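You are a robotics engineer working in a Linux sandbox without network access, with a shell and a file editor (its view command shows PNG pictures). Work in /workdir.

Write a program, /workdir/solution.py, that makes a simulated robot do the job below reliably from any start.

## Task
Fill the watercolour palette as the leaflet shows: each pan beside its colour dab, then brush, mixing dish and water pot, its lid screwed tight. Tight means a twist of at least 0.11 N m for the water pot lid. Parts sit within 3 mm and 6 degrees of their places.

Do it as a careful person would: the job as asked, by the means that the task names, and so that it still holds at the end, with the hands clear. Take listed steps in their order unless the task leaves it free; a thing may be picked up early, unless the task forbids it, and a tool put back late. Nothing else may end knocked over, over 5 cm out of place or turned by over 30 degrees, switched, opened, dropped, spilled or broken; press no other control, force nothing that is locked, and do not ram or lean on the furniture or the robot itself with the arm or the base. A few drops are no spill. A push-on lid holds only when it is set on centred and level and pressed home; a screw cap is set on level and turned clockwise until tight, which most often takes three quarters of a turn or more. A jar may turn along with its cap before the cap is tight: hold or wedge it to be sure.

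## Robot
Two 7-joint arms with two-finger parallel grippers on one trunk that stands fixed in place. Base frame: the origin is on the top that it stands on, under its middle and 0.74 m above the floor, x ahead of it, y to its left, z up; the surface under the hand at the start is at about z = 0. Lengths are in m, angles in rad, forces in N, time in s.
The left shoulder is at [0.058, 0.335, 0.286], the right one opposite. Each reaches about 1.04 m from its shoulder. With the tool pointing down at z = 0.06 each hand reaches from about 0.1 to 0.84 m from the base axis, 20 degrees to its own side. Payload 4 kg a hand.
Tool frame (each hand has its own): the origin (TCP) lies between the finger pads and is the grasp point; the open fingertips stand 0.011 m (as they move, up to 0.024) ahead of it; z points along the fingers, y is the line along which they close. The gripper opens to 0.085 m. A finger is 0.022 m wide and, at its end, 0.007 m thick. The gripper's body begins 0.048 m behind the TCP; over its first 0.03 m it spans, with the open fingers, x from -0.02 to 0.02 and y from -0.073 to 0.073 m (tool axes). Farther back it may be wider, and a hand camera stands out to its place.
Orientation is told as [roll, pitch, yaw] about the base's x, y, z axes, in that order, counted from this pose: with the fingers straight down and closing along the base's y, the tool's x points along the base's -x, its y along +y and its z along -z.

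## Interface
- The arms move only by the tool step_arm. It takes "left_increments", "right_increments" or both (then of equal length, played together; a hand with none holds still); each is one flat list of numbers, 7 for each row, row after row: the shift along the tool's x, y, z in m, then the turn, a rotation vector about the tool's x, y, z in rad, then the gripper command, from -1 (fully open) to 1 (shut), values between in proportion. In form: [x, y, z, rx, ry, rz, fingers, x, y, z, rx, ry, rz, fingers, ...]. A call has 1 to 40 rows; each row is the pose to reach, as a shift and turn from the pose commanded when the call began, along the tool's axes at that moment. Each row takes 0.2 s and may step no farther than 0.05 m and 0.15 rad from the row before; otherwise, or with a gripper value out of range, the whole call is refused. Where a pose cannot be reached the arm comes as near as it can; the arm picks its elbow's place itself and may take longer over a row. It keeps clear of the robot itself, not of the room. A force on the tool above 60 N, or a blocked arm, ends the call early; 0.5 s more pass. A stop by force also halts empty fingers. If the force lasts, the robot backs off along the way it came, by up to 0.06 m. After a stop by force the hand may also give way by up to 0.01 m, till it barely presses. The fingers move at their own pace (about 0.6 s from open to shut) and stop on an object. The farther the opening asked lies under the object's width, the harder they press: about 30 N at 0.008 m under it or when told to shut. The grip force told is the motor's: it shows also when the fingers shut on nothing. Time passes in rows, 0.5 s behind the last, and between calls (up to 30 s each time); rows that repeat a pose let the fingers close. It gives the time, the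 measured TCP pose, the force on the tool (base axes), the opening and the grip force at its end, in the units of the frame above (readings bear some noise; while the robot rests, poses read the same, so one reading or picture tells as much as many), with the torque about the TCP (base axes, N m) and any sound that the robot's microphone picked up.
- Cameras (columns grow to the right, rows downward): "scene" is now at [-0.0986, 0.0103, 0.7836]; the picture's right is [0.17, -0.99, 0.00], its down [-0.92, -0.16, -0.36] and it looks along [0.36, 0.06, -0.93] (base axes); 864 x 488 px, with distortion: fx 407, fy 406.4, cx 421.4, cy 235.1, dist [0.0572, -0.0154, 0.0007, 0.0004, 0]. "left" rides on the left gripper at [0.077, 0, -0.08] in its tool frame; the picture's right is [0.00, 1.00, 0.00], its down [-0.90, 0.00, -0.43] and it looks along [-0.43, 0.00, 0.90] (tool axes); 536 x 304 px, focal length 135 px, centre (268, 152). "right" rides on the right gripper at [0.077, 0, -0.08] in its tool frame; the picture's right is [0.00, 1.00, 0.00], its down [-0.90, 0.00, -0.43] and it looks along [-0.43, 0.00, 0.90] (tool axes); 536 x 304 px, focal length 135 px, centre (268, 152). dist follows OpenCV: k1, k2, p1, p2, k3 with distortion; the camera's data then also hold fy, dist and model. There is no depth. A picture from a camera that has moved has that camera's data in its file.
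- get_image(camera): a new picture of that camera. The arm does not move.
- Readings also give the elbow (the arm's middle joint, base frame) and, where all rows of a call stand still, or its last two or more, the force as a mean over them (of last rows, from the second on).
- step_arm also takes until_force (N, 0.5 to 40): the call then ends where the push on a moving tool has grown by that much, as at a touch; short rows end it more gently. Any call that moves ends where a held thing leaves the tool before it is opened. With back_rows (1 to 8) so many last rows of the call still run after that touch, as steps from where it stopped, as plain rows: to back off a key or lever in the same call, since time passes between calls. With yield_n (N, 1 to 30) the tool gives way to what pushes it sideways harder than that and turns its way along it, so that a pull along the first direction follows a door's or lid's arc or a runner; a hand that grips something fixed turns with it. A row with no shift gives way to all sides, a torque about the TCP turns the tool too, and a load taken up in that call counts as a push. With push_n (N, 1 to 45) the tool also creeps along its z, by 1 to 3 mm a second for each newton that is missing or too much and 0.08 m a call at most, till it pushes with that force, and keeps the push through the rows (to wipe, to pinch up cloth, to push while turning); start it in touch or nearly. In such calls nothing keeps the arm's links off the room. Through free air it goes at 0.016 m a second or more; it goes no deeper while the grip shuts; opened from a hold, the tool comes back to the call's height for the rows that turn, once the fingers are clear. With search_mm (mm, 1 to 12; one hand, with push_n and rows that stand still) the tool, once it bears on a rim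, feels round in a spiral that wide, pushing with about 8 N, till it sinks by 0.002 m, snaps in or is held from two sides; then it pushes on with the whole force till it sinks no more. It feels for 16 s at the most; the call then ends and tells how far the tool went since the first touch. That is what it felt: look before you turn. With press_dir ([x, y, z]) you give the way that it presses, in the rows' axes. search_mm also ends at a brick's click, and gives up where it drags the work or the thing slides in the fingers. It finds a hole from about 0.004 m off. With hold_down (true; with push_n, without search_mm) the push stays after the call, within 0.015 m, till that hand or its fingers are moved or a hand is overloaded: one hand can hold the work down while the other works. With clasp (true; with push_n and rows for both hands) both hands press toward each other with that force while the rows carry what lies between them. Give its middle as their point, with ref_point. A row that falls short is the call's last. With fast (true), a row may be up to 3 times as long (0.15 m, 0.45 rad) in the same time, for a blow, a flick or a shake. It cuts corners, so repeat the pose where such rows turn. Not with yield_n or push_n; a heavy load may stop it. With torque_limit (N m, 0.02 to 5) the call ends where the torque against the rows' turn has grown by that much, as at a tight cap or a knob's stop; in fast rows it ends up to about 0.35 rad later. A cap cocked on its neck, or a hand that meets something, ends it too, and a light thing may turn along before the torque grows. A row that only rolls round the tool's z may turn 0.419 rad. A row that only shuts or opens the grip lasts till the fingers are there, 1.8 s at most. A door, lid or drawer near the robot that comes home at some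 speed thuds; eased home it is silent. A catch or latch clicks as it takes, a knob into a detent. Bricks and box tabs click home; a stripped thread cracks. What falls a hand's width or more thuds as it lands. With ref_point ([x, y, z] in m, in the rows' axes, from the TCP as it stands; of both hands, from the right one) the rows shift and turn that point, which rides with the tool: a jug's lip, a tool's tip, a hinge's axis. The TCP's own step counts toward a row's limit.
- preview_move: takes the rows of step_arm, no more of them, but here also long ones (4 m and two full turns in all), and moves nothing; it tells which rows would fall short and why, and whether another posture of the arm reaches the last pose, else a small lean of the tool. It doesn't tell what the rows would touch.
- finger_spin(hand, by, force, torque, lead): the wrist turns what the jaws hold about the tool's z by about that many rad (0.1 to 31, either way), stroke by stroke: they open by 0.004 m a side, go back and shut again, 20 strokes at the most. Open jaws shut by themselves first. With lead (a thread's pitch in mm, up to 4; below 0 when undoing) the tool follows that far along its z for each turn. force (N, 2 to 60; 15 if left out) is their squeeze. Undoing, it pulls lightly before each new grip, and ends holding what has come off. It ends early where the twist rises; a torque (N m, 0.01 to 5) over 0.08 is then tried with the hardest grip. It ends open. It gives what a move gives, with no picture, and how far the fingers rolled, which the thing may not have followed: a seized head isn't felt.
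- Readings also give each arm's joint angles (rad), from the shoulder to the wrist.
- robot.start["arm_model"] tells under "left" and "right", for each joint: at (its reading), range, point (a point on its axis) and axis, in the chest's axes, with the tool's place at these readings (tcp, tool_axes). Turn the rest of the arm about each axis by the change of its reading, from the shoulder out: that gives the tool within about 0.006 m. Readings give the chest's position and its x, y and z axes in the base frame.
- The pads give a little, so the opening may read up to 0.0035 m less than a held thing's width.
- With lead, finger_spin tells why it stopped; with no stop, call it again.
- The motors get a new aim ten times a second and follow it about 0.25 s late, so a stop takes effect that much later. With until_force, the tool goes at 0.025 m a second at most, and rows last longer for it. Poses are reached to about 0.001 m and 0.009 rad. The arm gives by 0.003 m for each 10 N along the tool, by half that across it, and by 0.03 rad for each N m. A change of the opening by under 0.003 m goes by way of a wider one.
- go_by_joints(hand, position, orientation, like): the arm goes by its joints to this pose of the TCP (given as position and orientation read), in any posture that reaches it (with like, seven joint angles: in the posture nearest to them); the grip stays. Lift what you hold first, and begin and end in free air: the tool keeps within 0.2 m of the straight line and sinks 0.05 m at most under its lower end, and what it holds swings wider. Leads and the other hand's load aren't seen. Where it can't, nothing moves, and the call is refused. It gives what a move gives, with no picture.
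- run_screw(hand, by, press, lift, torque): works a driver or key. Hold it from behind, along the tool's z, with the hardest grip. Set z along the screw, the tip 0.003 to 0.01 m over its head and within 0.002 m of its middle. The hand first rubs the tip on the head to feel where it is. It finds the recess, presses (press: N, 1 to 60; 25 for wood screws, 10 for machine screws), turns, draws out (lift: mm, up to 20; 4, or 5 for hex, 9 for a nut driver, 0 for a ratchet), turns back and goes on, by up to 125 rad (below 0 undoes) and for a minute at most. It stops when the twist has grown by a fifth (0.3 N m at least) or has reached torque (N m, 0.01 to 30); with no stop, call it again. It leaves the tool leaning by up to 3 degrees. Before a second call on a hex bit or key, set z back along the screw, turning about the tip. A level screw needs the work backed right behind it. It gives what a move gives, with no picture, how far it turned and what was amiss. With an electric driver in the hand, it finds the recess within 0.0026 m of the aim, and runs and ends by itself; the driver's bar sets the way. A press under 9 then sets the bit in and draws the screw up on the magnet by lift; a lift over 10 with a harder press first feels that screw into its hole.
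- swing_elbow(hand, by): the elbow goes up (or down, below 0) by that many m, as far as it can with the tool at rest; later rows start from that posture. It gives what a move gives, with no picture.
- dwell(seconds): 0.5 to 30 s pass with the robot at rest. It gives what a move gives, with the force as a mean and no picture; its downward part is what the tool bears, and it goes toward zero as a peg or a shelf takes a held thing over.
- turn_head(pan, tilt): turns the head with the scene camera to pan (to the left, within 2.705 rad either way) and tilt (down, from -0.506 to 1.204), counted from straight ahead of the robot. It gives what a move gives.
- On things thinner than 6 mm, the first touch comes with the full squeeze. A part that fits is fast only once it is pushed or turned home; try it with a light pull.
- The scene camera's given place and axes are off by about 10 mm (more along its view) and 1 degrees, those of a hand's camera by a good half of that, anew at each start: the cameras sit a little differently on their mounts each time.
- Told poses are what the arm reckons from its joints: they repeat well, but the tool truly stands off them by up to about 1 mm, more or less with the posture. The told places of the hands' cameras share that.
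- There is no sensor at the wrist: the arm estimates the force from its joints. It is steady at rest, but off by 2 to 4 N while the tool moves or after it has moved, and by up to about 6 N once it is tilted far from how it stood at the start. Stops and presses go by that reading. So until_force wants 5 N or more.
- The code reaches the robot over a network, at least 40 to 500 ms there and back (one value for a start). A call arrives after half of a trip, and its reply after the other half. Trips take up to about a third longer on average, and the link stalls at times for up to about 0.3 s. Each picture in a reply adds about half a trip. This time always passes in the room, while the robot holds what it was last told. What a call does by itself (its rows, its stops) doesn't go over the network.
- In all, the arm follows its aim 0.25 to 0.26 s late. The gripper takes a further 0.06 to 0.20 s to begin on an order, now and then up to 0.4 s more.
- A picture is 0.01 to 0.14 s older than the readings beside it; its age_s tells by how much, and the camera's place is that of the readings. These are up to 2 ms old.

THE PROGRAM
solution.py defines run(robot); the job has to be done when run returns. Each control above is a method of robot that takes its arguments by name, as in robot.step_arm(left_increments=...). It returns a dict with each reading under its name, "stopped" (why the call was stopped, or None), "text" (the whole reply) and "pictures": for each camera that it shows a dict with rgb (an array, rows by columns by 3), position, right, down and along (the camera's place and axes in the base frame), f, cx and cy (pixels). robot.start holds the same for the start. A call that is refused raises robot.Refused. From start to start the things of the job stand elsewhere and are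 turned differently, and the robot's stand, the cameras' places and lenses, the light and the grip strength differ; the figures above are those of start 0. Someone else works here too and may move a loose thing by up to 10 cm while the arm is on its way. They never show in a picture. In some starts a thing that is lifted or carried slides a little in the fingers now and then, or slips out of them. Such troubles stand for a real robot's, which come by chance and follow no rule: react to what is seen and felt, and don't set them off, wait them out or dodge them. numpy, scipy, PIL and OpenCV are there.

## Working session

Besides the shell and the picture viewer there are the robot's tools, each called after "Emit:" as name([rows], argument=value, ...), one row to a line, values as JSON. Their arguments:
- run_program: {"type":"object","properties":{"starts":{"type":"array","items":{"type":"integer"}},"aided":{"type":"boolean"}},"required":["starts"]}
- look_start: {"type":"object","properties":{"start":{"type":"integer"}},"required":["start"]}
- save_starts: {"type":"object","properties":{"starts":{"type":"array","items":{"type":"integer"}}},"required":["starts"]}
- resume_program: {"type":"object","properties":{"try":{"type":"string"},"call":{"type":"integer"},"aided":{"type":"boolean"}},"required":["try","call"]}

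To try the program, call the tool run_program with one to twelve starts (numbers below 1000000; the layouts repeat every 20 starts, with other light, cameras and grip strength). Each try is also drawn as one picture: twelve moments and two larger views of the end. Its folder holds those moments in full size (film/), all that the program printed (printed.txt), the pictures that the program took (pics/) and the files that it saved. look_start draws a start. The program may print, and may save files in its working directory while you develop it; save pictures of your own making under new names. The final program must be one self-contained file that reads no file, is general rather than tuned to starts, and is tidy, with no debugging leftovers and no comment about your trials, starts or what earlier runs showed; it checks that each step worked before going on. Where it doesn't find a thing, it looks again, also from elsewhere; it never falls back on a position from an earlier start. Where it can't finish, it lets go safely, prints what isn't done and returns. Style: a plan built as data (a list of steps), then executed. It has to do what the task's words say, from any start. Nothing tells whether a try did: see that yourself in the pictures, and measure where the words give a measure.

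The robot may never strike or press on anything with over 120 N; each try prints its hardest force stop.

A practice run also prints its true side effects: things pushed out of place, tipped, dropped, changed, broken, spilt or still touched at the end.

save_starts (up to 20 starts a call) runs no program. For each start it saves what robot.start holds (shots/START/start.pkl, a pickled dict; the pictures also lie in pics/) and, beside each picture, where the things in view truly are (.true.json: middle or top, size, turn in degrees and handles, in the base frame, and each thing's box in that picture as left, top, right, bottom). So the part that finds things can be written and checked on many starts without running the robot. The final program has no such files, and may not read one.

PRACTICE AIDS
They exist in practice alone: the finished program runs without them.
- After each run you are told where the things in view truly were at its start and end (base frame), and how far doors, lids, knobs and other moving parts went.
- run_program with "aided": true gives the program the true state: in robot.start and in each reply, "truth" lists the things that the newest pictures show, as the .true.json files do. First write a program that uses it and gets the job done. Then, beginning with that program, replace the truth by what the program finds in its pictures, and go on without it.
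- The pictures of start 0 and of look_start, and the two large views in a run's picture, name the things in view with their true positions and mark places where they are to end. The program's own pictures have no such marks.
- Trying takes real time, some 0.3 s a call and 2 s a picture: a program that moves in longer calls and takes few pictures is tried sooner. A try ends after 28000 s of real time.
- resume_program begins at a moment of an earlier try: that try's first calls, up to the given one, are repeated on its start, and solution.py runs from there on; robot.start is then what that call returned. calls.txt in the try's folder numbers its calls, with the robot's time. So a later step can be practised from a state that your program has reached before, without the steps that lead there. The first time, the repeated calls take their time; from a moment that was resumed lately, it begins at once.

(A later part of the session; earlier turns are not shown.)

```bash
cd /workdir; ls runs | tail -15; cat runs/023_start119/printed.txt | cut -c1-220 | tail -120
```

```text
022_start111
022_start112
022_start113
023_start112
023_start114
023_start115
023_start116
023_start117
023_start118
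023_start119
023_start120
023_start121
023_start132
023_start133
023_start152
  [213 395s] plan ochre left w19 lean15/15 play14 c0.9/1.4 STAGE 1.7s
  [222 411s] plan ochre left w30 lean0/0 play14 c0.8/1.5  0.4s
  [226 418s] measure ochre [365.8 329.5  12. ] y180 t4.3 c0.11  | err [-0.2 -0.5 -0. ] y-0 true t0
  [226 418s] plan ochre left w30 lean0/0 play14 c0.8/1.3  0.2s
  [232 429s] held ochre [-2.1 -0.1 -0. ] [-0.3 -3.7  0.3] m0.56 prior | err [-0.4  0.8  0.2] y0 true t0
  [232 429s] load ochre | err [-0.4  1.5  0.8] y0 true t0
  [234 431s] lower True [ 0.1 -0.1  1.2] palette [310.   87.1   0. ] y-0 t0.0
  [240 439s] measure ochre [278.5  97.7  22.3] y0 t4.1 c0.03  | err [-0.5 -0.3 -1.7] y0 true t0
  [240 439s] plan grey left w19 lean0/0 play14 c0.6/1.3  0.1s
  [244 445s] measure grey [329.4 397.4  11.9] y175 t1.3 c0.04  | err [-0.6  0.4 -0.1] y-0 true t0
  [244 445s] measure black NONE at [332.4 397.3  12. ] y-6 t0.0| err [2.4 0.3 0. ] y-1 true t0
  [244 445s] plan grey left w19 lean0/0 play14 c0.6/1.2  0.1s
  [250 457s] held grey [0.7 0.5 0. ] [0.2 0.3 0.3] m0.61 prior | err [-0.4  0.3  0.4] y-0 true t0
  [250 457s] load grey | err [-0.1  0.3  0. ] y-0 true t0
  [252 460s] lower True [ 0.4 -0.1  0.3] palette [309.8  86.7   0. ] y-0 t0.0
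  [258 467s] measure grey [278.7  52.1  23. ] y180 t2.4 c0.07  | err [-0.3  0.1 -1. ] y-0 true t0
  [258 467s] plan brown left w30 lean0/0 play14 c0.6/1.5  0.3s
  [262 473s] measure brown [ 239.6 -218.8   11.4] y-105 t4.8 c0.03  | err [ 0.6  0.2 -0.6] y0 true t0
  [262 473s] plan brown left w30 lean0/0 play14 c0.6/1.3  0.2s
  [268 484s] held brown [-1.1 -0.4  0. ] [-1.3 -5.5  1.1] m0.54 prior | err [-0.2 -0.4 -0.1] y0 true t0
  [268 484s] load brown | err [-0.2  0.2  0.5] y0 true t0
  [270 487s] lower True [-0.1 -0.2  1.5] palette [310.1  86.9   0. ] y-0 t0.0
  [276 494s] measure brown [278.9  74.7  23.2] y0 t4.7 c0.05  | err [-0.1 -0.3 -0.8] y0 true t0
  [276 494s] plan black left w30 lean20/0 play14 c0.8/1.7  0.3s
  [281 503s] measure black [455.2 379.4  10. ] y-37 t17.7 c0.00  | err [-0.8  0.4 -1. ] y-1 true t17
  [281 503s] plan black left w30 lean18/0 play14 c0.8/1.3  0.2s
  [288 516s] held black [-0.7 -0.3  0. ] [-0.1 -3.7 -0.5] m0.74 prior | err [ 0.1 -0.1  0. ] y-1 true t2
  [288 516s] load black | err [0.1 0.3 0.4] y-1 true t2
  [292 522s] held black [-0.3 -0.3  0.1] [-0.  -2.9 -0.4] m0.75 prior | err [-0.6  0.2 -0.1] y-1 true t2
  [292 522s] load black | err [-0.6  0.3  0.1] y-1 true t2
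  [294 524s] lower True [-0.2 -0.4  1.3] palette [310.   87.1   0. ] y-0 t0.0
  [300 532s] measure black [278.4  29.1  23.5] y0 t2.2 c0.00  | err [-0.6  0.1 -0.5] y0 true t0
  [304 539s] measure yellow [341.3 144.5  22.9] y-0 t3.6 c0.10  | err [ 0.3 -0.5 -1.1] y-0 true t0
  [304 539s] measure orange [341.1 121.3  22.9] y0 t2.9 c0.10  | err [ 0.1  0.3 -1.1] y0 true t0
  [304 539s] measure red [341.   98.2  23.1] y0 t1.5 c0.14  | err [ 0.   0.2 -0.9] y0 true t0
  [304 539s] measure pink [341.3  75.1  22.9] y0 t1.5 c0.02  | err [ 0.3  0.1 -1.1] y0 true t0
  [304 539s] measure purple [341.2  52.1  23.2] y1 t1.7 c0.06  | err [ 0.2  0.1 -0.8] y1 true t0
  [304 539s] measure blue [341.3  28.4  23.4] y-180 t0.2 c0.13  | err [ 0.3  0.4 -0.6] y0 true t0
  [304 539s] measure teal [278.6 145.1  23. ] y0 t4.6 c0.07  | err [-0.4  0.1 -1. ] y0 true t0
  [304 539s] measure green [278.4 121.   23. ] y1 t5.0 c0.11  | err [-0.6  0.  -1. ] y-0 true t0
  [304 539s] measure ochre [278.1  97.9  22.6] y0 t1.8 c0.11  | err [-0.9 -0.1 -1.4] y0 true t0
  [304 539s] measure brown [278.7  75.   23.1] y0 t2.3 c0.06  | err [-0.3  0.  -0.9] y0 true t0
  [304 539s] measure grey [279.8  50.   26. ] y1 t14.3 c0.14  | err [ 0.8 -2.   2. ] y1 true t0
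  [304 539s] measure black [278.5  29.1  23.3] y1 t4.3 c0.03  | err [-0.5  0.1 -0.7] y1 true t0
  [304 539s] plan brush left w9 lean0/0 play14 c0.4/1.9  1.6s
  [309 550s] measure brush [ 412.3 -230.6    9.6] y-0 t1.4 c0.31  | err [-0.7  4.4 -8.4] y-0 true t9
  [309 550s] measure lid [ 357.3 -236.6   12.4] y-47 t6.7 c0.05  | err [0.3 0.4 0.4] y32 true t0
  [309 550s] plan brush left w9 lean0/0 play14 c0.4/1.6  0.2s
  [315 562s] load brush | err [ 0.1  4.  -7.1] y-0 true t9
  [317 564s] lower True [ 0.5  0.5 -2.9] palette [309.8  87.2   0. ] y-0 t0.0
  [323 572s] measure brush [310.2  75.3  30.8] y-0 t0.9 c0.22  | err [0.2 0.3 0.8] y-0 true t9
  [323 572s] plan brush left w9 lean0/0 play9 c0.0/1.7  0.2s
  [327 579s] measure brush [310.2  74.9  30.2] y-0 t0.8 c0.20  | err [ 0.2 -0.1  0.2] y-0 true t9
  [327 579s] plan brush left w9 lean0/0 play9 c0.0/1.6  0.2s
put brush: the fingers met something on the way down
  [330 585s] plan brush left w9 lean15/15 play9 c3.4/5.3 STAGE 11.9s
  [334 604s] measure brush [310.1  75.1  30.6] y-0 t0.7 c0.19  | err [0.1 0.1 0.6] y-0 true t9
  [334 604s] plan brush left w9 lean45/45 play5 c4.2/7.2  33.6s
  [334 604s] plan brush left w9 lean45/45 play5 c4.2/7.2  26.2s
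  [338 640s] measure brush NONE at [310.2  75.2  30.4] y-0 t0.0| err [0.2 0.2 0.4] y-0 true t9
  [338 640s] stock 0.1s  MISSING brush
put brush: it is not where it was thought to be
  [342 649s] stock 0.0s  MISSING brush
  [344 654s] stock 0.0s  MISSING brush
  [348 665s] stock 0.0s  MISSING brush
  [353 681s] stock 0.0s  MISSING brush
  [357 692s] stock 0.0s  MISSING brush
  [360 698s] stock 0.0s  MISSING brush
  [363 704s] stock 0.0s  MISSING brush
  [368 719s] stock 0.0s  MISSING brush
  [372 729s] stock 0.0s  MISSING brush
  [375 736s] stock 0.0s  MISSING brush
  [377 740s] stock 0.0s  MISSING brush
  [380 745s] stock 0.1s  MISSING brush
  [385 758s] stock 0.2s  MISSING brush
put brush: it is not to be seen
  [390 770s] stock 0.1s brush(314,75)5.0 MISSING
  [395 782s] measure brush [310.4  75.2  30.8] y-0 t0.9 c0.32  | err [0.4 0.2 0.8] y-0 true t9
  [395 782s] plan brush left w9 lean45/45 play5 c4.2/7.3  30.1s
  [399 818s] measure brush [309.5  75.2  30. ] y0 t0.6 c0.39  | err [-0.5  0.2  0. ] y0 true t9
  [399 818s] plan brush left w9 lean45/45 play5 c4.2/7.1  27.9s
  [405 855s] load brush | err [-0.4  0.9 -0.7] y-0 true t14
  [409 861s] load brush | err [ 0.1  0.3 -0.2] y-0 true t14
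  [412 866s] lower True [ 0.1 -1.4  2.7] palette [309.7  86.9   0. ] y-0 t0.0
  [418 873s] measure brush NONE at [309.7  77.9  29.5] y-0 t0.0| err [-0.3  0.9 -0.5] y-0 true t9
  [418 873s] stock 0.1s  MISSING brush
put brush: it is not where it was thought to be
  [422 882s] stock 0.0s  MISSING brush
  [424 888s] stock 0.0s  MISSING brush
  [428 898s] stock 0.0s  MISSING brush
  [433 914s] stock 0.0s  MISSING brush
  [437 925s] stock 0.0s  MISSING brush
  [440 930s] stock 0.0s  MISSING brush
  [443 936s] stock 0.0s  MISSING brush
  [448 951s] stock 0.0s  MISSING brush
  [452 961s] stock 0.0s  MISSING brush
  [455 969s] stock 0.0s  MISSING brush
  [457 972s] stock 0.0s  MISSING brush
  [460 978s] stock 0.1s  MISSING brush
  [465 991s] stock 0.1s brush(307,77)5.0 MISSING
  [469 997s] measure brush [310.   77.4  31.5] y0 t1.2 c0.37  | err [-0.   0.4  1.5] y0 true t9
Traceback (most recent call last):
  File "solution.py", line 2174, in run
    try: _run(_R)
         ~~~~^^^^
  File "solution.py", line 2089, in run
    getattr(job, action)(*things)
    ~~~~~~~~~~~~~~~~~~~~^^^^^^^^^
  File "solution.py", line 1803, in put
    self.transfer(name)
    ~~~~~~~~~~~~~^^^^^^
  File "solution.py", line 1882, in transfer
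    transfer = self.approach(name, aside)
  File "solution.py", line 1908, in approach
    known, transfer = self.loose[name], None
                      ~~~~~~~~~~^^^^^^
KeyError: 'brush'

                                                                                                                                                                                                                            
calls 469 sim 996.9 real 1512 cpu 250
```

```bash
cd /workdir; cat dev/odd.sh; dev/odd.sh 023 200 12
```

```text
#!/bin/sh
for d in /workdir/runs/$1_*; do echo "== $(basename $d)"; grep -E "^[a-zA-Z]|STOP|NONE|REFUSED|POSTURE|ROUTE|lower False|spin|File|Error" $d/printed.txt | grep -vE "^calls|twist at the wrist|The palette is filled|spin 9" | sed 's/; the commanded pose is now the measured one//; s/it is not where it was thought to be/gone/' | cut -c1-${2:-130} | uniq -c | sed 's/^ *1 //' | head -${3:-14}; done
== 023_start112
== 023_start114
  [214 405s] measure ochre NONE at [195.6 286.6   9.5] y81 t89.9| err [ 0.6 -0.4 -0.5] y1 true t90
put ochre: gone
  [219 414s] measure ochre NONE at [387.  414.9  14.7] y-175 t19.2| err [ 2.  28.9  2.7] y-17 true t0
      2 put ochre: gone
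  [254 502s] measure ochre NONE at [307.8 430.8  16.4] y180 t41.3| err [-37.2  47.8   4.4] y1 true t0
  [259 510s] measure ochre NONE at [309.8 234.9  13.6] y5 t18.3| err [ 30.8  90.9 -10.4] y5 true t0
  [289 589s] measure ochre NONE at [ 370.3 -305.1   15.5] y152 t89.7| err [200.3 -24.1   9.5] y40 true t0
  [294 602s] measure ochre NONE at [346.6 316.4   9.8] y-85 t0.3| err [  1.6 -66.6  -2.2] y6 true t0
  [299 613s] measure ochre NONE at [ 392.5 -280.3   12.1] y147 t0.4| err [222.5   0.7   6.1] y35 true t0
  [304 623s] measure ochre NONE at [ 315.  -433.7    6.1] y37 t0.2| err [ 145.  -152.7    0.1] y15 true t0
  [309 630s] measure ochre NONE at [ 380.5 -291.5   12. ] y-94 t179.1| err [210.5 -10.5   6. ] y-26 true t0
  [320 658s] measure grey NONE at [190.8 285.7   6. ] y78 t0.0| err [-4.2 -1.3 -4. ] y-2 true t90
== 023_start115
  [288 567s] ROUTE gap 2 at 2/4 left [101.   -6.6  51.3] y178 t0.0 solid [5. 0. 0.] [ 70.  30. 100.]
  [324 626s] STOP stopped in row 10 (left hand): the held thing left the tool []
put black: stopped in row 10 (left hand): the held thing left the tool
== 023_start116
  [66 160s] ROUTE gap -2 at 7/9 right [472.6 213.8  75. ] y-123 t17.8 solid [582.8 -44.4 124.7] [ 25. 216. 155.]
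  [225 431s] measure teal NONE at [360.2 189.9  12. ] y-81 t0.1| err [-46.8 -64.1   0. ] y1 true t0
put teal: gone
== 023_start117
  [200 401s] ROUTE gap 1 at 4/6 left [539.  231.3  74.3] y81 t0.1 solid [617.7 -22.  124.7] [ 25. 216. 155.]
  [264 502s] STOP stopped in row 10 (left hand): the held thing left the tool []
put grey: stopped in row 10 (left hand): the held thing left the tool
  [368 677s] measure pot NONE at [ 359.2 -258.5   23.7] y-82 t0.4| err [84.2 55.5 -0.3] y-2 true t0
put pot: gone
== 023_start118
  [97 237s] ROUTE gap 0 at 4/7 right [130.3 220.2  80. ] y-77 t14.9 solid [ 60. 330. 143.] [ 50.  50. 168.]
  [99 240s] ROUTE gap 0 at 0/6 right [130.3 220.2  80. ] y-77 t14.9 solid [ 60. 330. 143.] [ 50.  50. 168.]
== 023_start119
  [244 445s] measure black NONE at [332.4 397.3  12. ] y-6 t0.0| err [2.4 0.3 0. ] y-1 true t0
put brush: the fingers met something on the way down
  [338 640s] measure brush NONE at [310.2  75.2  30.4] y-0 t0.0| err [0.2 0.2 0.4] y-0 true t9
put brush: gone
put brush: it is not to be seen
  [418 873s] measure brush NONE at [309.7  77.9  29.5] y-0 t0.0| err [-0.3  0.9 -0.5] y-0 true t9
put brush: gone
Traceback (most recent call last):
  File "solution.py", line 2174, in run
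  File "solution.py", line 2089, in run
  File "solution.py", line 1803, in put
  File "solution.py", line 1882, in transfer
== 023_start120
== 023_start121
  [220 392s] STOP stopped in row 1 (right hand): the held thing left the tool []
put green: stopped in row 1 (right hand): the held thing left the tool
  [474 837s] spin 8.936 [0.3418, -0.1273, 0.0736]
== 023_start132
put orange: gone
  [159 337s] measure blue NONE at [ 226.2 -423.7   12.1] y105 t0.3| err [ 25.2 -12.7   0.1] y9 true t0
put blue: gone
== 023_start133
  [137 281s] measure black NONE at [306.9 271.   12. ] y108 t0.0| err [-0.1  0.   0. ] y-2 true t0
  [268 497s] ROUTE gap 1 at 2/4 right [ 447.5 -350.    53.6] y-150 t0.0 solid [544.3 -62.3 124.7] [ 25. 216. 155.]
  [407 760s] measure dish NONE at [ 257.8 -409.7   13.5] y119 t0.5| err [-53.2 -32.7  -0.5] y-4 true t0
put dish: gone
== 023_start152
put grey: the fingers did not close on it
  [247 519s] measure grey NONE at [303.1 269.4  12. ] y-25 t0.0| err [ 53.1 -52.6  -0. ] y-4 true t0
put grey: gone
  [351 726s] STOP stopped in row 1 (right hand): the held thing left the tool []
put dish: stopped in row 1 (right hand): the held thing left the tool
```

```bash
cd /workdir; head -30 runs/023_start119/printed.txt | cut -c1-260; grep -n brush runs/023_start119/printed.txt | head -20 | cut -c1-200; ls runs/023_start119; cat dev/p9*.py
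```

```text
  [6 15s] camera [ -1.5   8.5 -13.5] [ 6.   1.5 19.7] [221.4 236.7 237. ] palette [294.  88.   0.] y-2 t0.0 [12] misfit 0.07
  [17 42s] camera [-0.5  0.   7.3] [-2.1 -1.5  1.5] [188.6 193.4 192.7] palette [310.1  86.3   0. ] y-0 t0.0 [7, 12, 10, 12, 12] misfit 0.13
  [30 70s] camera [ 1.5 -3.7 -2. ] [ 9.  10.6  9.1] [194.6 202.  197.6] palette [310.  87.   0.] y-0 t0.0 [6, 9, 6, 10, 8] misfit 0.15
  [34 77s] stock 11.6s teal(336,221)1.2 grey(330,397)1.4 lid(356,-236)1.5 pink(330,325)1.6 purple(180,367)1.6 blue(204,-357)1.6 orange(227,282)1.7 dish(332,-295)1.9 pot(339,-130)2.0 yellow(373,314)2.1 ochre(252,325)2.7 brown(239,-218)2.8 red(288,-180)3.0 black
  [34 77s] plan orange right w19 lean15/15 play14 c1.3/2.9  1.0s
  [39 106s] measure orange [225.9 281.6  11.6] y29 t1.1 c0.12  | err [-0.1 -0.4 -0.4] y-0 true t0
  [39 106s] plan orange right w19 lean15/15 play14 c1.3/2.3  0.6s
  [45 117s] held orange [ 0.6 -0.2  0. ] [-0.1 -0.7 -0. ] m0.80 prior | err [ 0.5 -0.5  0.5] y-0 true t1
  [45 117s] load orange | err [ 0.8 -0.5  0. ] y-0 true t1
  [47 120s] lower True [0.4 0.  0.4] palette [310.1  86.3   0. ] y0 t0.0
  [53 127s] measure orange [341.1 121.1  23.4] y-180 t0.8 c0.13  | err [ 0.1  0.1 -0.6] y0 true t0
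  [53 127s] plan yellow right w30 lean14/15 play14 c1.3/2.4  1.1s
  [57 134s] measure yellow [373.  313.8  11.1] y112 t1.6 c0.07  | err [ 0.  -0.2 -0.9] y-0 true t0
  [57 134s] plan yellow right w30 lean15/15 play14 c1.3/2.2  0.9s
  [63 146s] held yellow [0.9 0.2 0. ] [ 0.4  2.  -0.5] m0.69 prior | err [ 0.6 -0.8  0.5] y-0 true t0
  [63 146s] load yellow | err [ 0.6 -0.2  0.1] y-0 true t0
  [67 150s] held yellow [0.9 0.2 0. ] [ 0.2  2.2 -0.2] m0.66 prior | err [ 0.5 -0.6  1. ] y0 true t0
  [67 150s] load yellow | err [0.5 0.  0.7] y0 true t0
  [69 154s] lower True [-0.2  0.5  0.5] palette [310.2  86.4   0. ] y0 t0.0
  [75 161s] measure yellow [341.2 144.4  23.1] y-180 t2.0 c0.10  | err [ 0.2 -0.6 -0.9] y0 true t0
  [75 161s] plan red right w30 lean0/0 play14 c0.8/1.9  0.9s
  [79 170s] measure red [ 288.5 -181.2   11.8] y117 t2.8 c0.16  | err [ 0.5 -0.2 -0.2] y-0 true t0
  [79 170s] plan red right w30 lean0/0 play14 c0.8/1.7  0.5s
  [85 182s] held red [0.1 0.1 0. ] [ 0.3 -1.5 -0.3] m0.74 prior | err [ 0.1 -0.4  0.4] y0 true t0
  [85 182s] load red | err [ 0.1 -0.4  0.3] y0 true t0
  [87 185s] lower True [-0.5  0.5  0.7] palette [310.1  86.4   0. ] y0 t0.0
  [93 192s] measure red [341.3  97.6  24. ] y-180 t1.4 c0.31  | err [ 0.3 -0.4 -0. ] y0 true t0
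  [93 192s] plan purple left w19 lean30/30 play14 c1.5/2.8 STAGE 1.4s
  [100 210s] measure purple [178.6 366.9   5.9] y21 t3.2 c0.13  | err [-0.4 -0.1 -0.1] y1 true t0
  [100 210s] plan purple left w19 lean30/30 play14 c1.5/2.2 STAGE 0.9s
4:  [34 77s] stock 11.6s teal(336,221)1.2 grey(330,397)1.4 lid(356,-236)1.5 pink(330,325)1.6 purple(180,367)1.6 blue(204,-357)1.6 orange(227,282)1.7 dish(332,-295)1.9 pot(339,-130)2.0 yellow(373,314)2
114:  [304 539s] plan brush left w9 lean0/0 play14 c0.4/1.9  1.6s
115:  [309 550s] measure brush [ 412.3 -230.6    9.6] y-0 t1.4 c0.31  | err [-0.7  4.4 -8.4] y-0 true t9
117:  [309 550s] plan brush left w9 lean0/0 play14 c0.4/1.6  0.2s
118:  [315 562s] load brush | err [ 0.1  4.  -7.1] y-0 true t9
120:  [323 572s] measure brush [310.2  75.3  30.8] y-0 t0.9 c0.22  | err [0.2 0.3 0.8] y-0 true t9
121:  [323 572s] plan brush left w9 lean0/0 play9 c0.0/1.7  0.2s
122:  [327 579s] measure brush [310.2  74.9  30.2] y-0 t0.8 c0.20  | err [ 0.2 -0.1  0.2] y-0 true t9
123:  [327 579s] plan brush left w9 lean0/0 play9 c0.0/1.6  0.2s
124:put brush: the fingers met something on the way down
125:  [330 585s] plan brush left w9 lean15/15 play9 c3.4/5.3 STAGE 11.9s
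126:  [334 604s] measure brush [310.1  75.1  30.6] y-0 t0.7 c0.19  | err [0.1 0.1 0.6] y-0 true t9
127:  [334 604s] plan brush left w9 lean45/45 play5 c4.2/7.2  33.6s
128:  [334 604s] plan brush left w9 lean45/45 play5 c4.2/7.2  26.2s
129:  [338 640s] measure brush NONE at [310.2  75.2  30.4] y-0 t0.0| err [0.2 0.2 0.4] y-0 true t9
130:  [338 640s] stock 0.1s  MISSING brush
131:put brush: it is not where it was thought to be
132:  [342 649s] stock 0.0s  MISSING brush
133:  [344 654s] stock 0.0s  MISSING brush
134:  [348 665s] stock 0.0s  MISSING brush
calls.txt
film
film.png
pics
printed.txt
shots.pkl
solution.py
# ---------------------------------------------------------------- the job

HOVER = 0.045
SQUEEZE = 0.007
DRAWN_IN = 0.0008
MOST_SLIDE = 0.008
VAGUE = 20
OVERRUN = 0.08
LID_PITCH = 0.0022
LID_TRAVEL = 0.0033
LID_TORQUE = 0.25
LEAST_THREAD = 3.5
ATTEMPTS = 20

# The middle pan of each three goes in first: the brush's cradles leave room to grip it only by its sides.
PLAN = [
    ("survey",),
    *(("put", name) for name in ("orange", "yellow", "red", "purple", "pink", "blue",
                                 "green", "teal", "ochre", "grey", "brown", "black")),
    ("inspect", *PAINTS),
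    ("put", "brush"),
    ("put", "dish"),
    ("put", "pot"),
    ("put", "lid"),
    ("inspect", "dish", "lid"),
    ("inspect", *PAINTS, "brush"),
    ("withdraw",),
]


@dataclass(eq=False)
class Load:
    """A part in the fingers, with its pose in the tool's frame and the place where it was last felt."""
    name: str
    pose: np.ndarray
    width: float
    felt_at: np.ndarray


class Job(Bench):
    """The steps of the plan."""

    def __init__(self, robot):
        super().__init__(robot)
        self.load = None
        self.staged = set()
        self.threaded = 0

    def put(self, name):
        """Bring a part to its place, by way of a free spot where no single grip will do."""
        for _ in range(4):
            try:
                if name not in self.placed:
                    self.transfer(name)
            except Cramped:
                self.make_room(name)
                raise
        if name not in self.placed:
            raise Setback("it does not sit in its place")
        for arm in self.arms:
            arm.spoilt.clear()

    def make_room(self, name):
        """Move the nearest loose part away from this one and its place; with none near, look round anew."""
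        self.hindrances.clear()
        ends = [self.place_of(name), self.poses().get(name, self.place_of(name))]
        gaps = {other: min(apart(self.loose[other].pose, end) for end in ends) for other in self.loose if other != name}
        if min(gaps.values(), default=np.inf) < 0.07:
            self.transfer(min(gaps, key=gaps.get), aside=True)
        else:
            self.note_fixtures(self.overview())

    def inspect(self, *names):
        """Look the parts over from two sides, and put back any that is out of its place."""
        self.use(self.nearest_arm(self.palette[:3, 3]))
        corners = np.concatenate([apply(self.place_of(name), oblong(*KINDS[name].half)) for name in names])

        def from_side(side, tool, ray):
            return 6 * abs(ray @ self.palette[:3, 1] - side) + 10 * max(0, 0.85 - ray[2]) + 30 * unseen(tool, corners)

        views = [self.look_at((corners.min(0) + corners.max(0)) / 2, CLOSE, functools.partial(from_side, side))
                 for side in (0.38, -0.38)]
        if not any(self.track_palette(view) for view in reversed(views)):
            self.find_palette()
        for name in [name for name in names if name in self.placed]:
            self.placed.remove(name)
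            expected = Guess(name, self.place_of(name), 0)
            self.revise(views, expected)
            if name not in self.poses():
                self.loose[name] = expected
        for name in names:
            self.put(name)

    def withdraw(self):
        self.park(*self.arms)

    def recover(self):
        """Get the hand free and empty after a setback."""
        arm = self.arm
        if arm.aim[2, 3] < TRAVEL_HEIGHT:
            arm.follow([drawn_back(arm.aim, 0.035)])
        if self.load and self.holding():
            self.set_aside()
        elif self.load:
            name, back = self.load.name, self.load.felt_at - arm.aim[:3, 3]
            point = arm.aim[:3, 3] + back * OVERRUN / max(np.hypot(*back[:2]), OVERRUN)
            self.fallen[name] = flat(*point[:2], self.ground(point) + KINDS[name].half[2])
            self.loose[name], self.load = Guess(name, self.fallen[name], VAGUE), None

    def plan(self, name, aside, boards=True):
        """The best transfer of a loose part: to its place, or else to a free spot."""
        kind, pose = KINDS[name], self.loose[name].pose
        rooms = {arm: self.room(arm, name, boards) for arm in self.arms}
        poses, places = kind.equals(pose), kind.equals(self.place_of(name))
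        fitting = [grip for grip in grips_of(kind) if kind is not LID or np.allclose(grip.tool[:2, 2:], 0)]
        direct = None if aside or tilt_of(pose) > TIPPED else plan_transfer(rooms, fitting, poses, places, True)
        if direct and direct.grip.cost < 1.7 and direct.cost < 3:
            return direct
        ideal = plan_transfer(rooms, fitting, [raised(place, 0.04) for place in places], places, True)
        if direct and (name in self.staged or ideal is None):
            return direct
        if ideal is None:
            raise Cramped("there is no room for the fingers at its place")
        spots = self.free_spots(name, pose[:3, 3], ideal.arm)
        transfer = plan_detour(rooms, kind, pose, spots[:6], ideal.grip) or direct
        if transfer is None and not boards:
            raise Cramped("there is no room to grip it")
        return transfer or self.plan(name, aside, boards=False)  # the fingers can feel for a board's edge

    def transfer(self, name, aside=False):
        if name not in self.loose:
            self.search(name)
        transfer = self.approach(name, aside)
        if transfer is None:
            return
        if name == "lid" and self.tight:
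            return self.reseat_pot()
        self.grasp(name, transfer)
        if name == "lid" and self.threaded and apart(self.arm.pose, self.place_of(name)) < 0.006:
            self.screw()
        else:
            self.arm.move(drawn_back(self.arm.aim, 0.025), stride=0.02)
            if not transfer.final:
                return self.set_down(transfer.place)
            if not self.insert(transfer.place):
                return self.set_aside()
        self.measure(name, Stance(self.arm.aim, LOOK_OPENING, 0), first=True)

    def reseat_pot(self):
        """Set the pot in again where its tight lid shows it to be out of its place."""
        self.placed.discard("pot")
        self.loose["pot"] = Guess("pot", self.loose.pop("lid").pose @ inverse(PLACES["lid"]) @ PLACES["pot"], VAGUE)
        self.put("pot")
        self.placed.add("lid")

    def approach(self, name, aside):
        """Measure a part and stand over it; gives the transfer to make, or None if it is in place."""
        for _ in range(3):
            known, transfer = self.loose[name], None
            tipped = tilt_of(known.pose) > TIPPED
            if not tipped and known.cost < VAGUE and apart(known.pose, self.place_of(name)) > 0.002:
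                with contextlib.suppress(Setback):
                    transfer = self.plan(name, aside)
            self.use(transfer.arm if transfer else self.nearest_arm(known.pose[:3, 3]))
            hover = transfer and Stance(drawn_back(transfer.pick.tool, HOVER), transfer.pick.opening + 0.008, 0)
            self.measure(name, hover, first=not hover)
            if name in self.placed:
                return None
            if tilt_of(self.loose[name].pose) > TIPPED:
                if tipped:
                    break
            else:
                transfer = self.plan(name, aside)
                if transfer.arm is self.arm and self.arm.effort(self.arm.aim, transfer.pick.tool) < 0.2:
                    return transfer
        return self.plan(name, aside)

    def holding(self):
        return -0.004 < self.arm.gap - self.load.width < 0.003

    def grasp(self, name, transfer):
        arm, pick = transfer.arm, transfer.pick
        self.use(arm)
        arm.travel(drawn_back(pick.tool, 0.025), self.room(arm, name), pick.opening)
        if arm.feel(pick.tool) or steps_between(arm.pose, pick.tool, 0.0025) > 1:
            self.note_hindrance()
            raise Setback("the fingers met something on the way down")
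        arm.set_opening(transfer.grip.width - SQUEEZE)
        x, _, z = (inverse(arm.pose) @ pick.tool @ inverse(transfer.grip.tool))[:3, 3]
        pose = inverse(transfer.grip.tool)
        pose[[0, 2], 3] = x, z - DRAWN_IN
        self.load = Load(name, pose, transfer.grip.width, arm.pose[:3, 3])
        if not self.holding():
            self.note_hindrance()
            self.load = None
            arm.set_opening(pick.opening)
            raise Setback("the fingers did not close on it")
        lay = self.loose.pop(name).pose
        if name == "brush" or lean_of(lay) > 0.15:  # the brush's rests, or whatever propped it up, stay behind
            self.bumps += part_solids(name, lay)
        self.fallen.pop(name, None)
        self.refuted.clear()
        self.hindrances.clear()

    def note_hindrance(self):
        """Remember where a grip failed, and that something is there if it held up the fingers."""
        arm = self.arm
        arm.spoilt.append(arm.pose)
        if self.load is None or arm.gap > self.load.width:
            tips = arm.pose @ frame(UP * fingertip(arm.gap))
            self.hindrances.append(Solid(tips, (0.011, arm.gap / 2 + 0.006, 0.002)))

    def travel(self, arm, tool, opening=None):
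        """Move a hand to a pose; one that holds a part keeps its grip."""
        if self.load is None or arm is not self.arm:
            return super().travel(arm, tool, opening)
        corners = apply(self.load.pose, KINDS[self.load.name].corners)
        arm.travel(tool, self.room(arm), load=np.r_[corners, along_sides(corners, 3)])
        if not self.holding():
            raise Setback("it slipped out of the fingers")
        self.load.felt_at = arm.pose[:3, 3]

    def release(self, opening, pose):
        """Let go of the load, which is then taken to lie at the given pose."""
        self.arm.set_opening(opening)
        self.loose[self.load.name] = Guess(self.load.name, pose, 0)
        self.load = None
        self.arm.move(drawn_back(self.arm.aim, HOVER), stride=0.02)

    def set_down(self, place):
        arm, load = self.arm, self.load
        self.travel(arm, raised(place.tool, 0.02))
        self.staged.add(load.name)
        arm.feel(raised(place.tool, -0.009))
        self.release(place.opening + 0.004, arm.pose @ load.pose)

    def set_aside(self):
        """Put the load on the handiest free spot, to be gripped anew."""
        arm, load = self.arm, self.load
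        rests = [frame(), frame(turn=levelled(arm.aim @ load.pose)[:3, :3])]
        for rest, spot in itertools.product(rests, self.free_spots(load.name, arm.aim[:3, 3], arm)):
            tools = [goal @ inverse(load.pose) for goal in resting(KINDS[load.name], spot, rest)]
            place = best_stance(arm, self.room(arm), [raised(tool, 0.003) for tool in tools],
                                load.width, RELEASE_PLAYS, arm.aim)
            if place:
                return self.set_down(place)
        return self.set_down(Stance(raised(arm.aim, 0.03 - arm.aim[2, 3]), load.width + RELEASE_PLAYS[0], 0))

    def insert(self, place):
        """Set the load in its place; gives False, still holding it, if it needs a new grip."""
        arm, load = self.arm, self.load
        seat = inverse(self.palette) @ place.tool @ load.pose
        seat = min(KINDS[load.name].equals(PLACES[load.name]), key=lambda pose: steps_between(pose, seat, 1))
        for looked in (False, True):
            self.travel(arm, raised(self.palette @ seat @ inverse(load.pose), 0.025))
            view = arm.look()
            pose = measure_load(view, load)
            if pose is None:
                return False
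            if not self.track_palette(view) and not looked:
                self.find_palette()
                continue
            tool = self.palette @ seat @ inverse(pose)
            if apart(tool, arm.pose) < 0.006:
                break
        else:
            self.travel(arm, raised(tool, 0.025))
        if load.name == "lid":
            tool = raised(tool, LID_TRAVEL)
        if not self.lower(tool):
            return False
        if load.name == "lid":
            self.threaded = 0
            self.screw()
        else:
            self.release(place.opening, self.palette @ seat)
        return True

    def lower(self, tool):
        """Lower the load by touch, feeling to the sides if it rests on a rim; tells whether it got down."""
        arm, sinks = self.arm, KINDS[self.load.name].sinks

        def height_at(shift):
            aim = frame(apply(flat(0, 0, 0, yaw_of(tool @ DOWN)), (*shift, 0))) @ tool
            if not arm.feel(raised(aim, sinks + 0.008)):
                arm.feel(raised(aim, -0.002))
            if not self.holding():
                raise Setback("it slipped out of the fingers")
            return arm.pose[2, 3] - tool[2, 3]

        heights = {}
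        for shift in ((0, 0), (0.0015, 0), (-0.0015, 0), (0, 0.0015), (0, -0.0015), (0.003, 0), (-0.003, 0)):
            heights[shift] = height_at(shift)
            if heights[shift] < 0.56 * sinks:
                return True
            arm.move(raised(arm.aim, sinks + 0.002))
        shift = min(heights, key=lambda shift: heights[shift] + 0.5 * np.hypot(*shift))
        return self.load.name != "lid" and heights[shift] < MOST_SLIDE and height_at(shift) < MOST_SLIDE

    def screw(self):
        """Turn the lid on the pot until it is tight, backing it off if it binds early, and let go."""
        arm, self.load = self.arm, None
        self.loose["lid"] = Guess("lid", self.place_of("lid"), 0)
        for _ in range(3):
            rolled, why = arm.spin(12, force=15, torque=LID_TORQUE, lead=1000 * LID_PITCH)
            self.threaded += rolled
            self.tight = "torque asked" in why and self.threaded > LEAST_THREAD
            if self.tight:
                break
            if self.threaded < LEAST_THREAD:
                arm.spin(-self.threaded - 1, force=30)
                self.threaded = 0
        arm.move(drawn_back(arm.aim, HOVER), stride=0.02)


def measure_load(view, load):
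    """The pose of a held part in the tool's frame; None if it has slid far in the fingers.

    One view cannot tell a shift along the tool's x from one along its z, so each gets half the blame.
    The brush shows neither: it is checked once it lies in its cradles.
    """
    if load.name == "brush":
        return load.pose
    pose, matched = fit_part([view], load.name, view.tool @ load.pose,
                             np.array([0.003, 0.0004, 0.0003, 0.02, 0.04, 0.02]), 4, held=True)
    shift = (inverse(view.tool) @ pose - load.pose)[0, 3]
    if matched < 0.3 or abs(shift) > 0.005:
        return None
    return frame(np.clip(shift, -0.0012, 0.0012) * np.array([0.55, 0, 0.55])) @ load.pose


def run(robot):
    job = Job(robot)
    troubles = (Setback, robot.Refused, ValueError, cv2.error)  # the last two: a picture that upsets a fit
    for index, (action, *things) in enumerate(PLAN):
        for attempt in range(ATTEMPTS):
            try:
                if attempt:
                    job.recover()
                getattr(job, action)(*things)
                break
            except troubles as trouble:
                print(f"{action} {' '.join(things)}: {trouble}")
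        else:
            with contextlib.suppress(*troubles):
                job.recover()
                job.withdraw()
            print("Not done:", "; ".join(" ".join(step) for step in PLAN[index:]))
            return
    print("The palette is filled and the lid is tight.")
```

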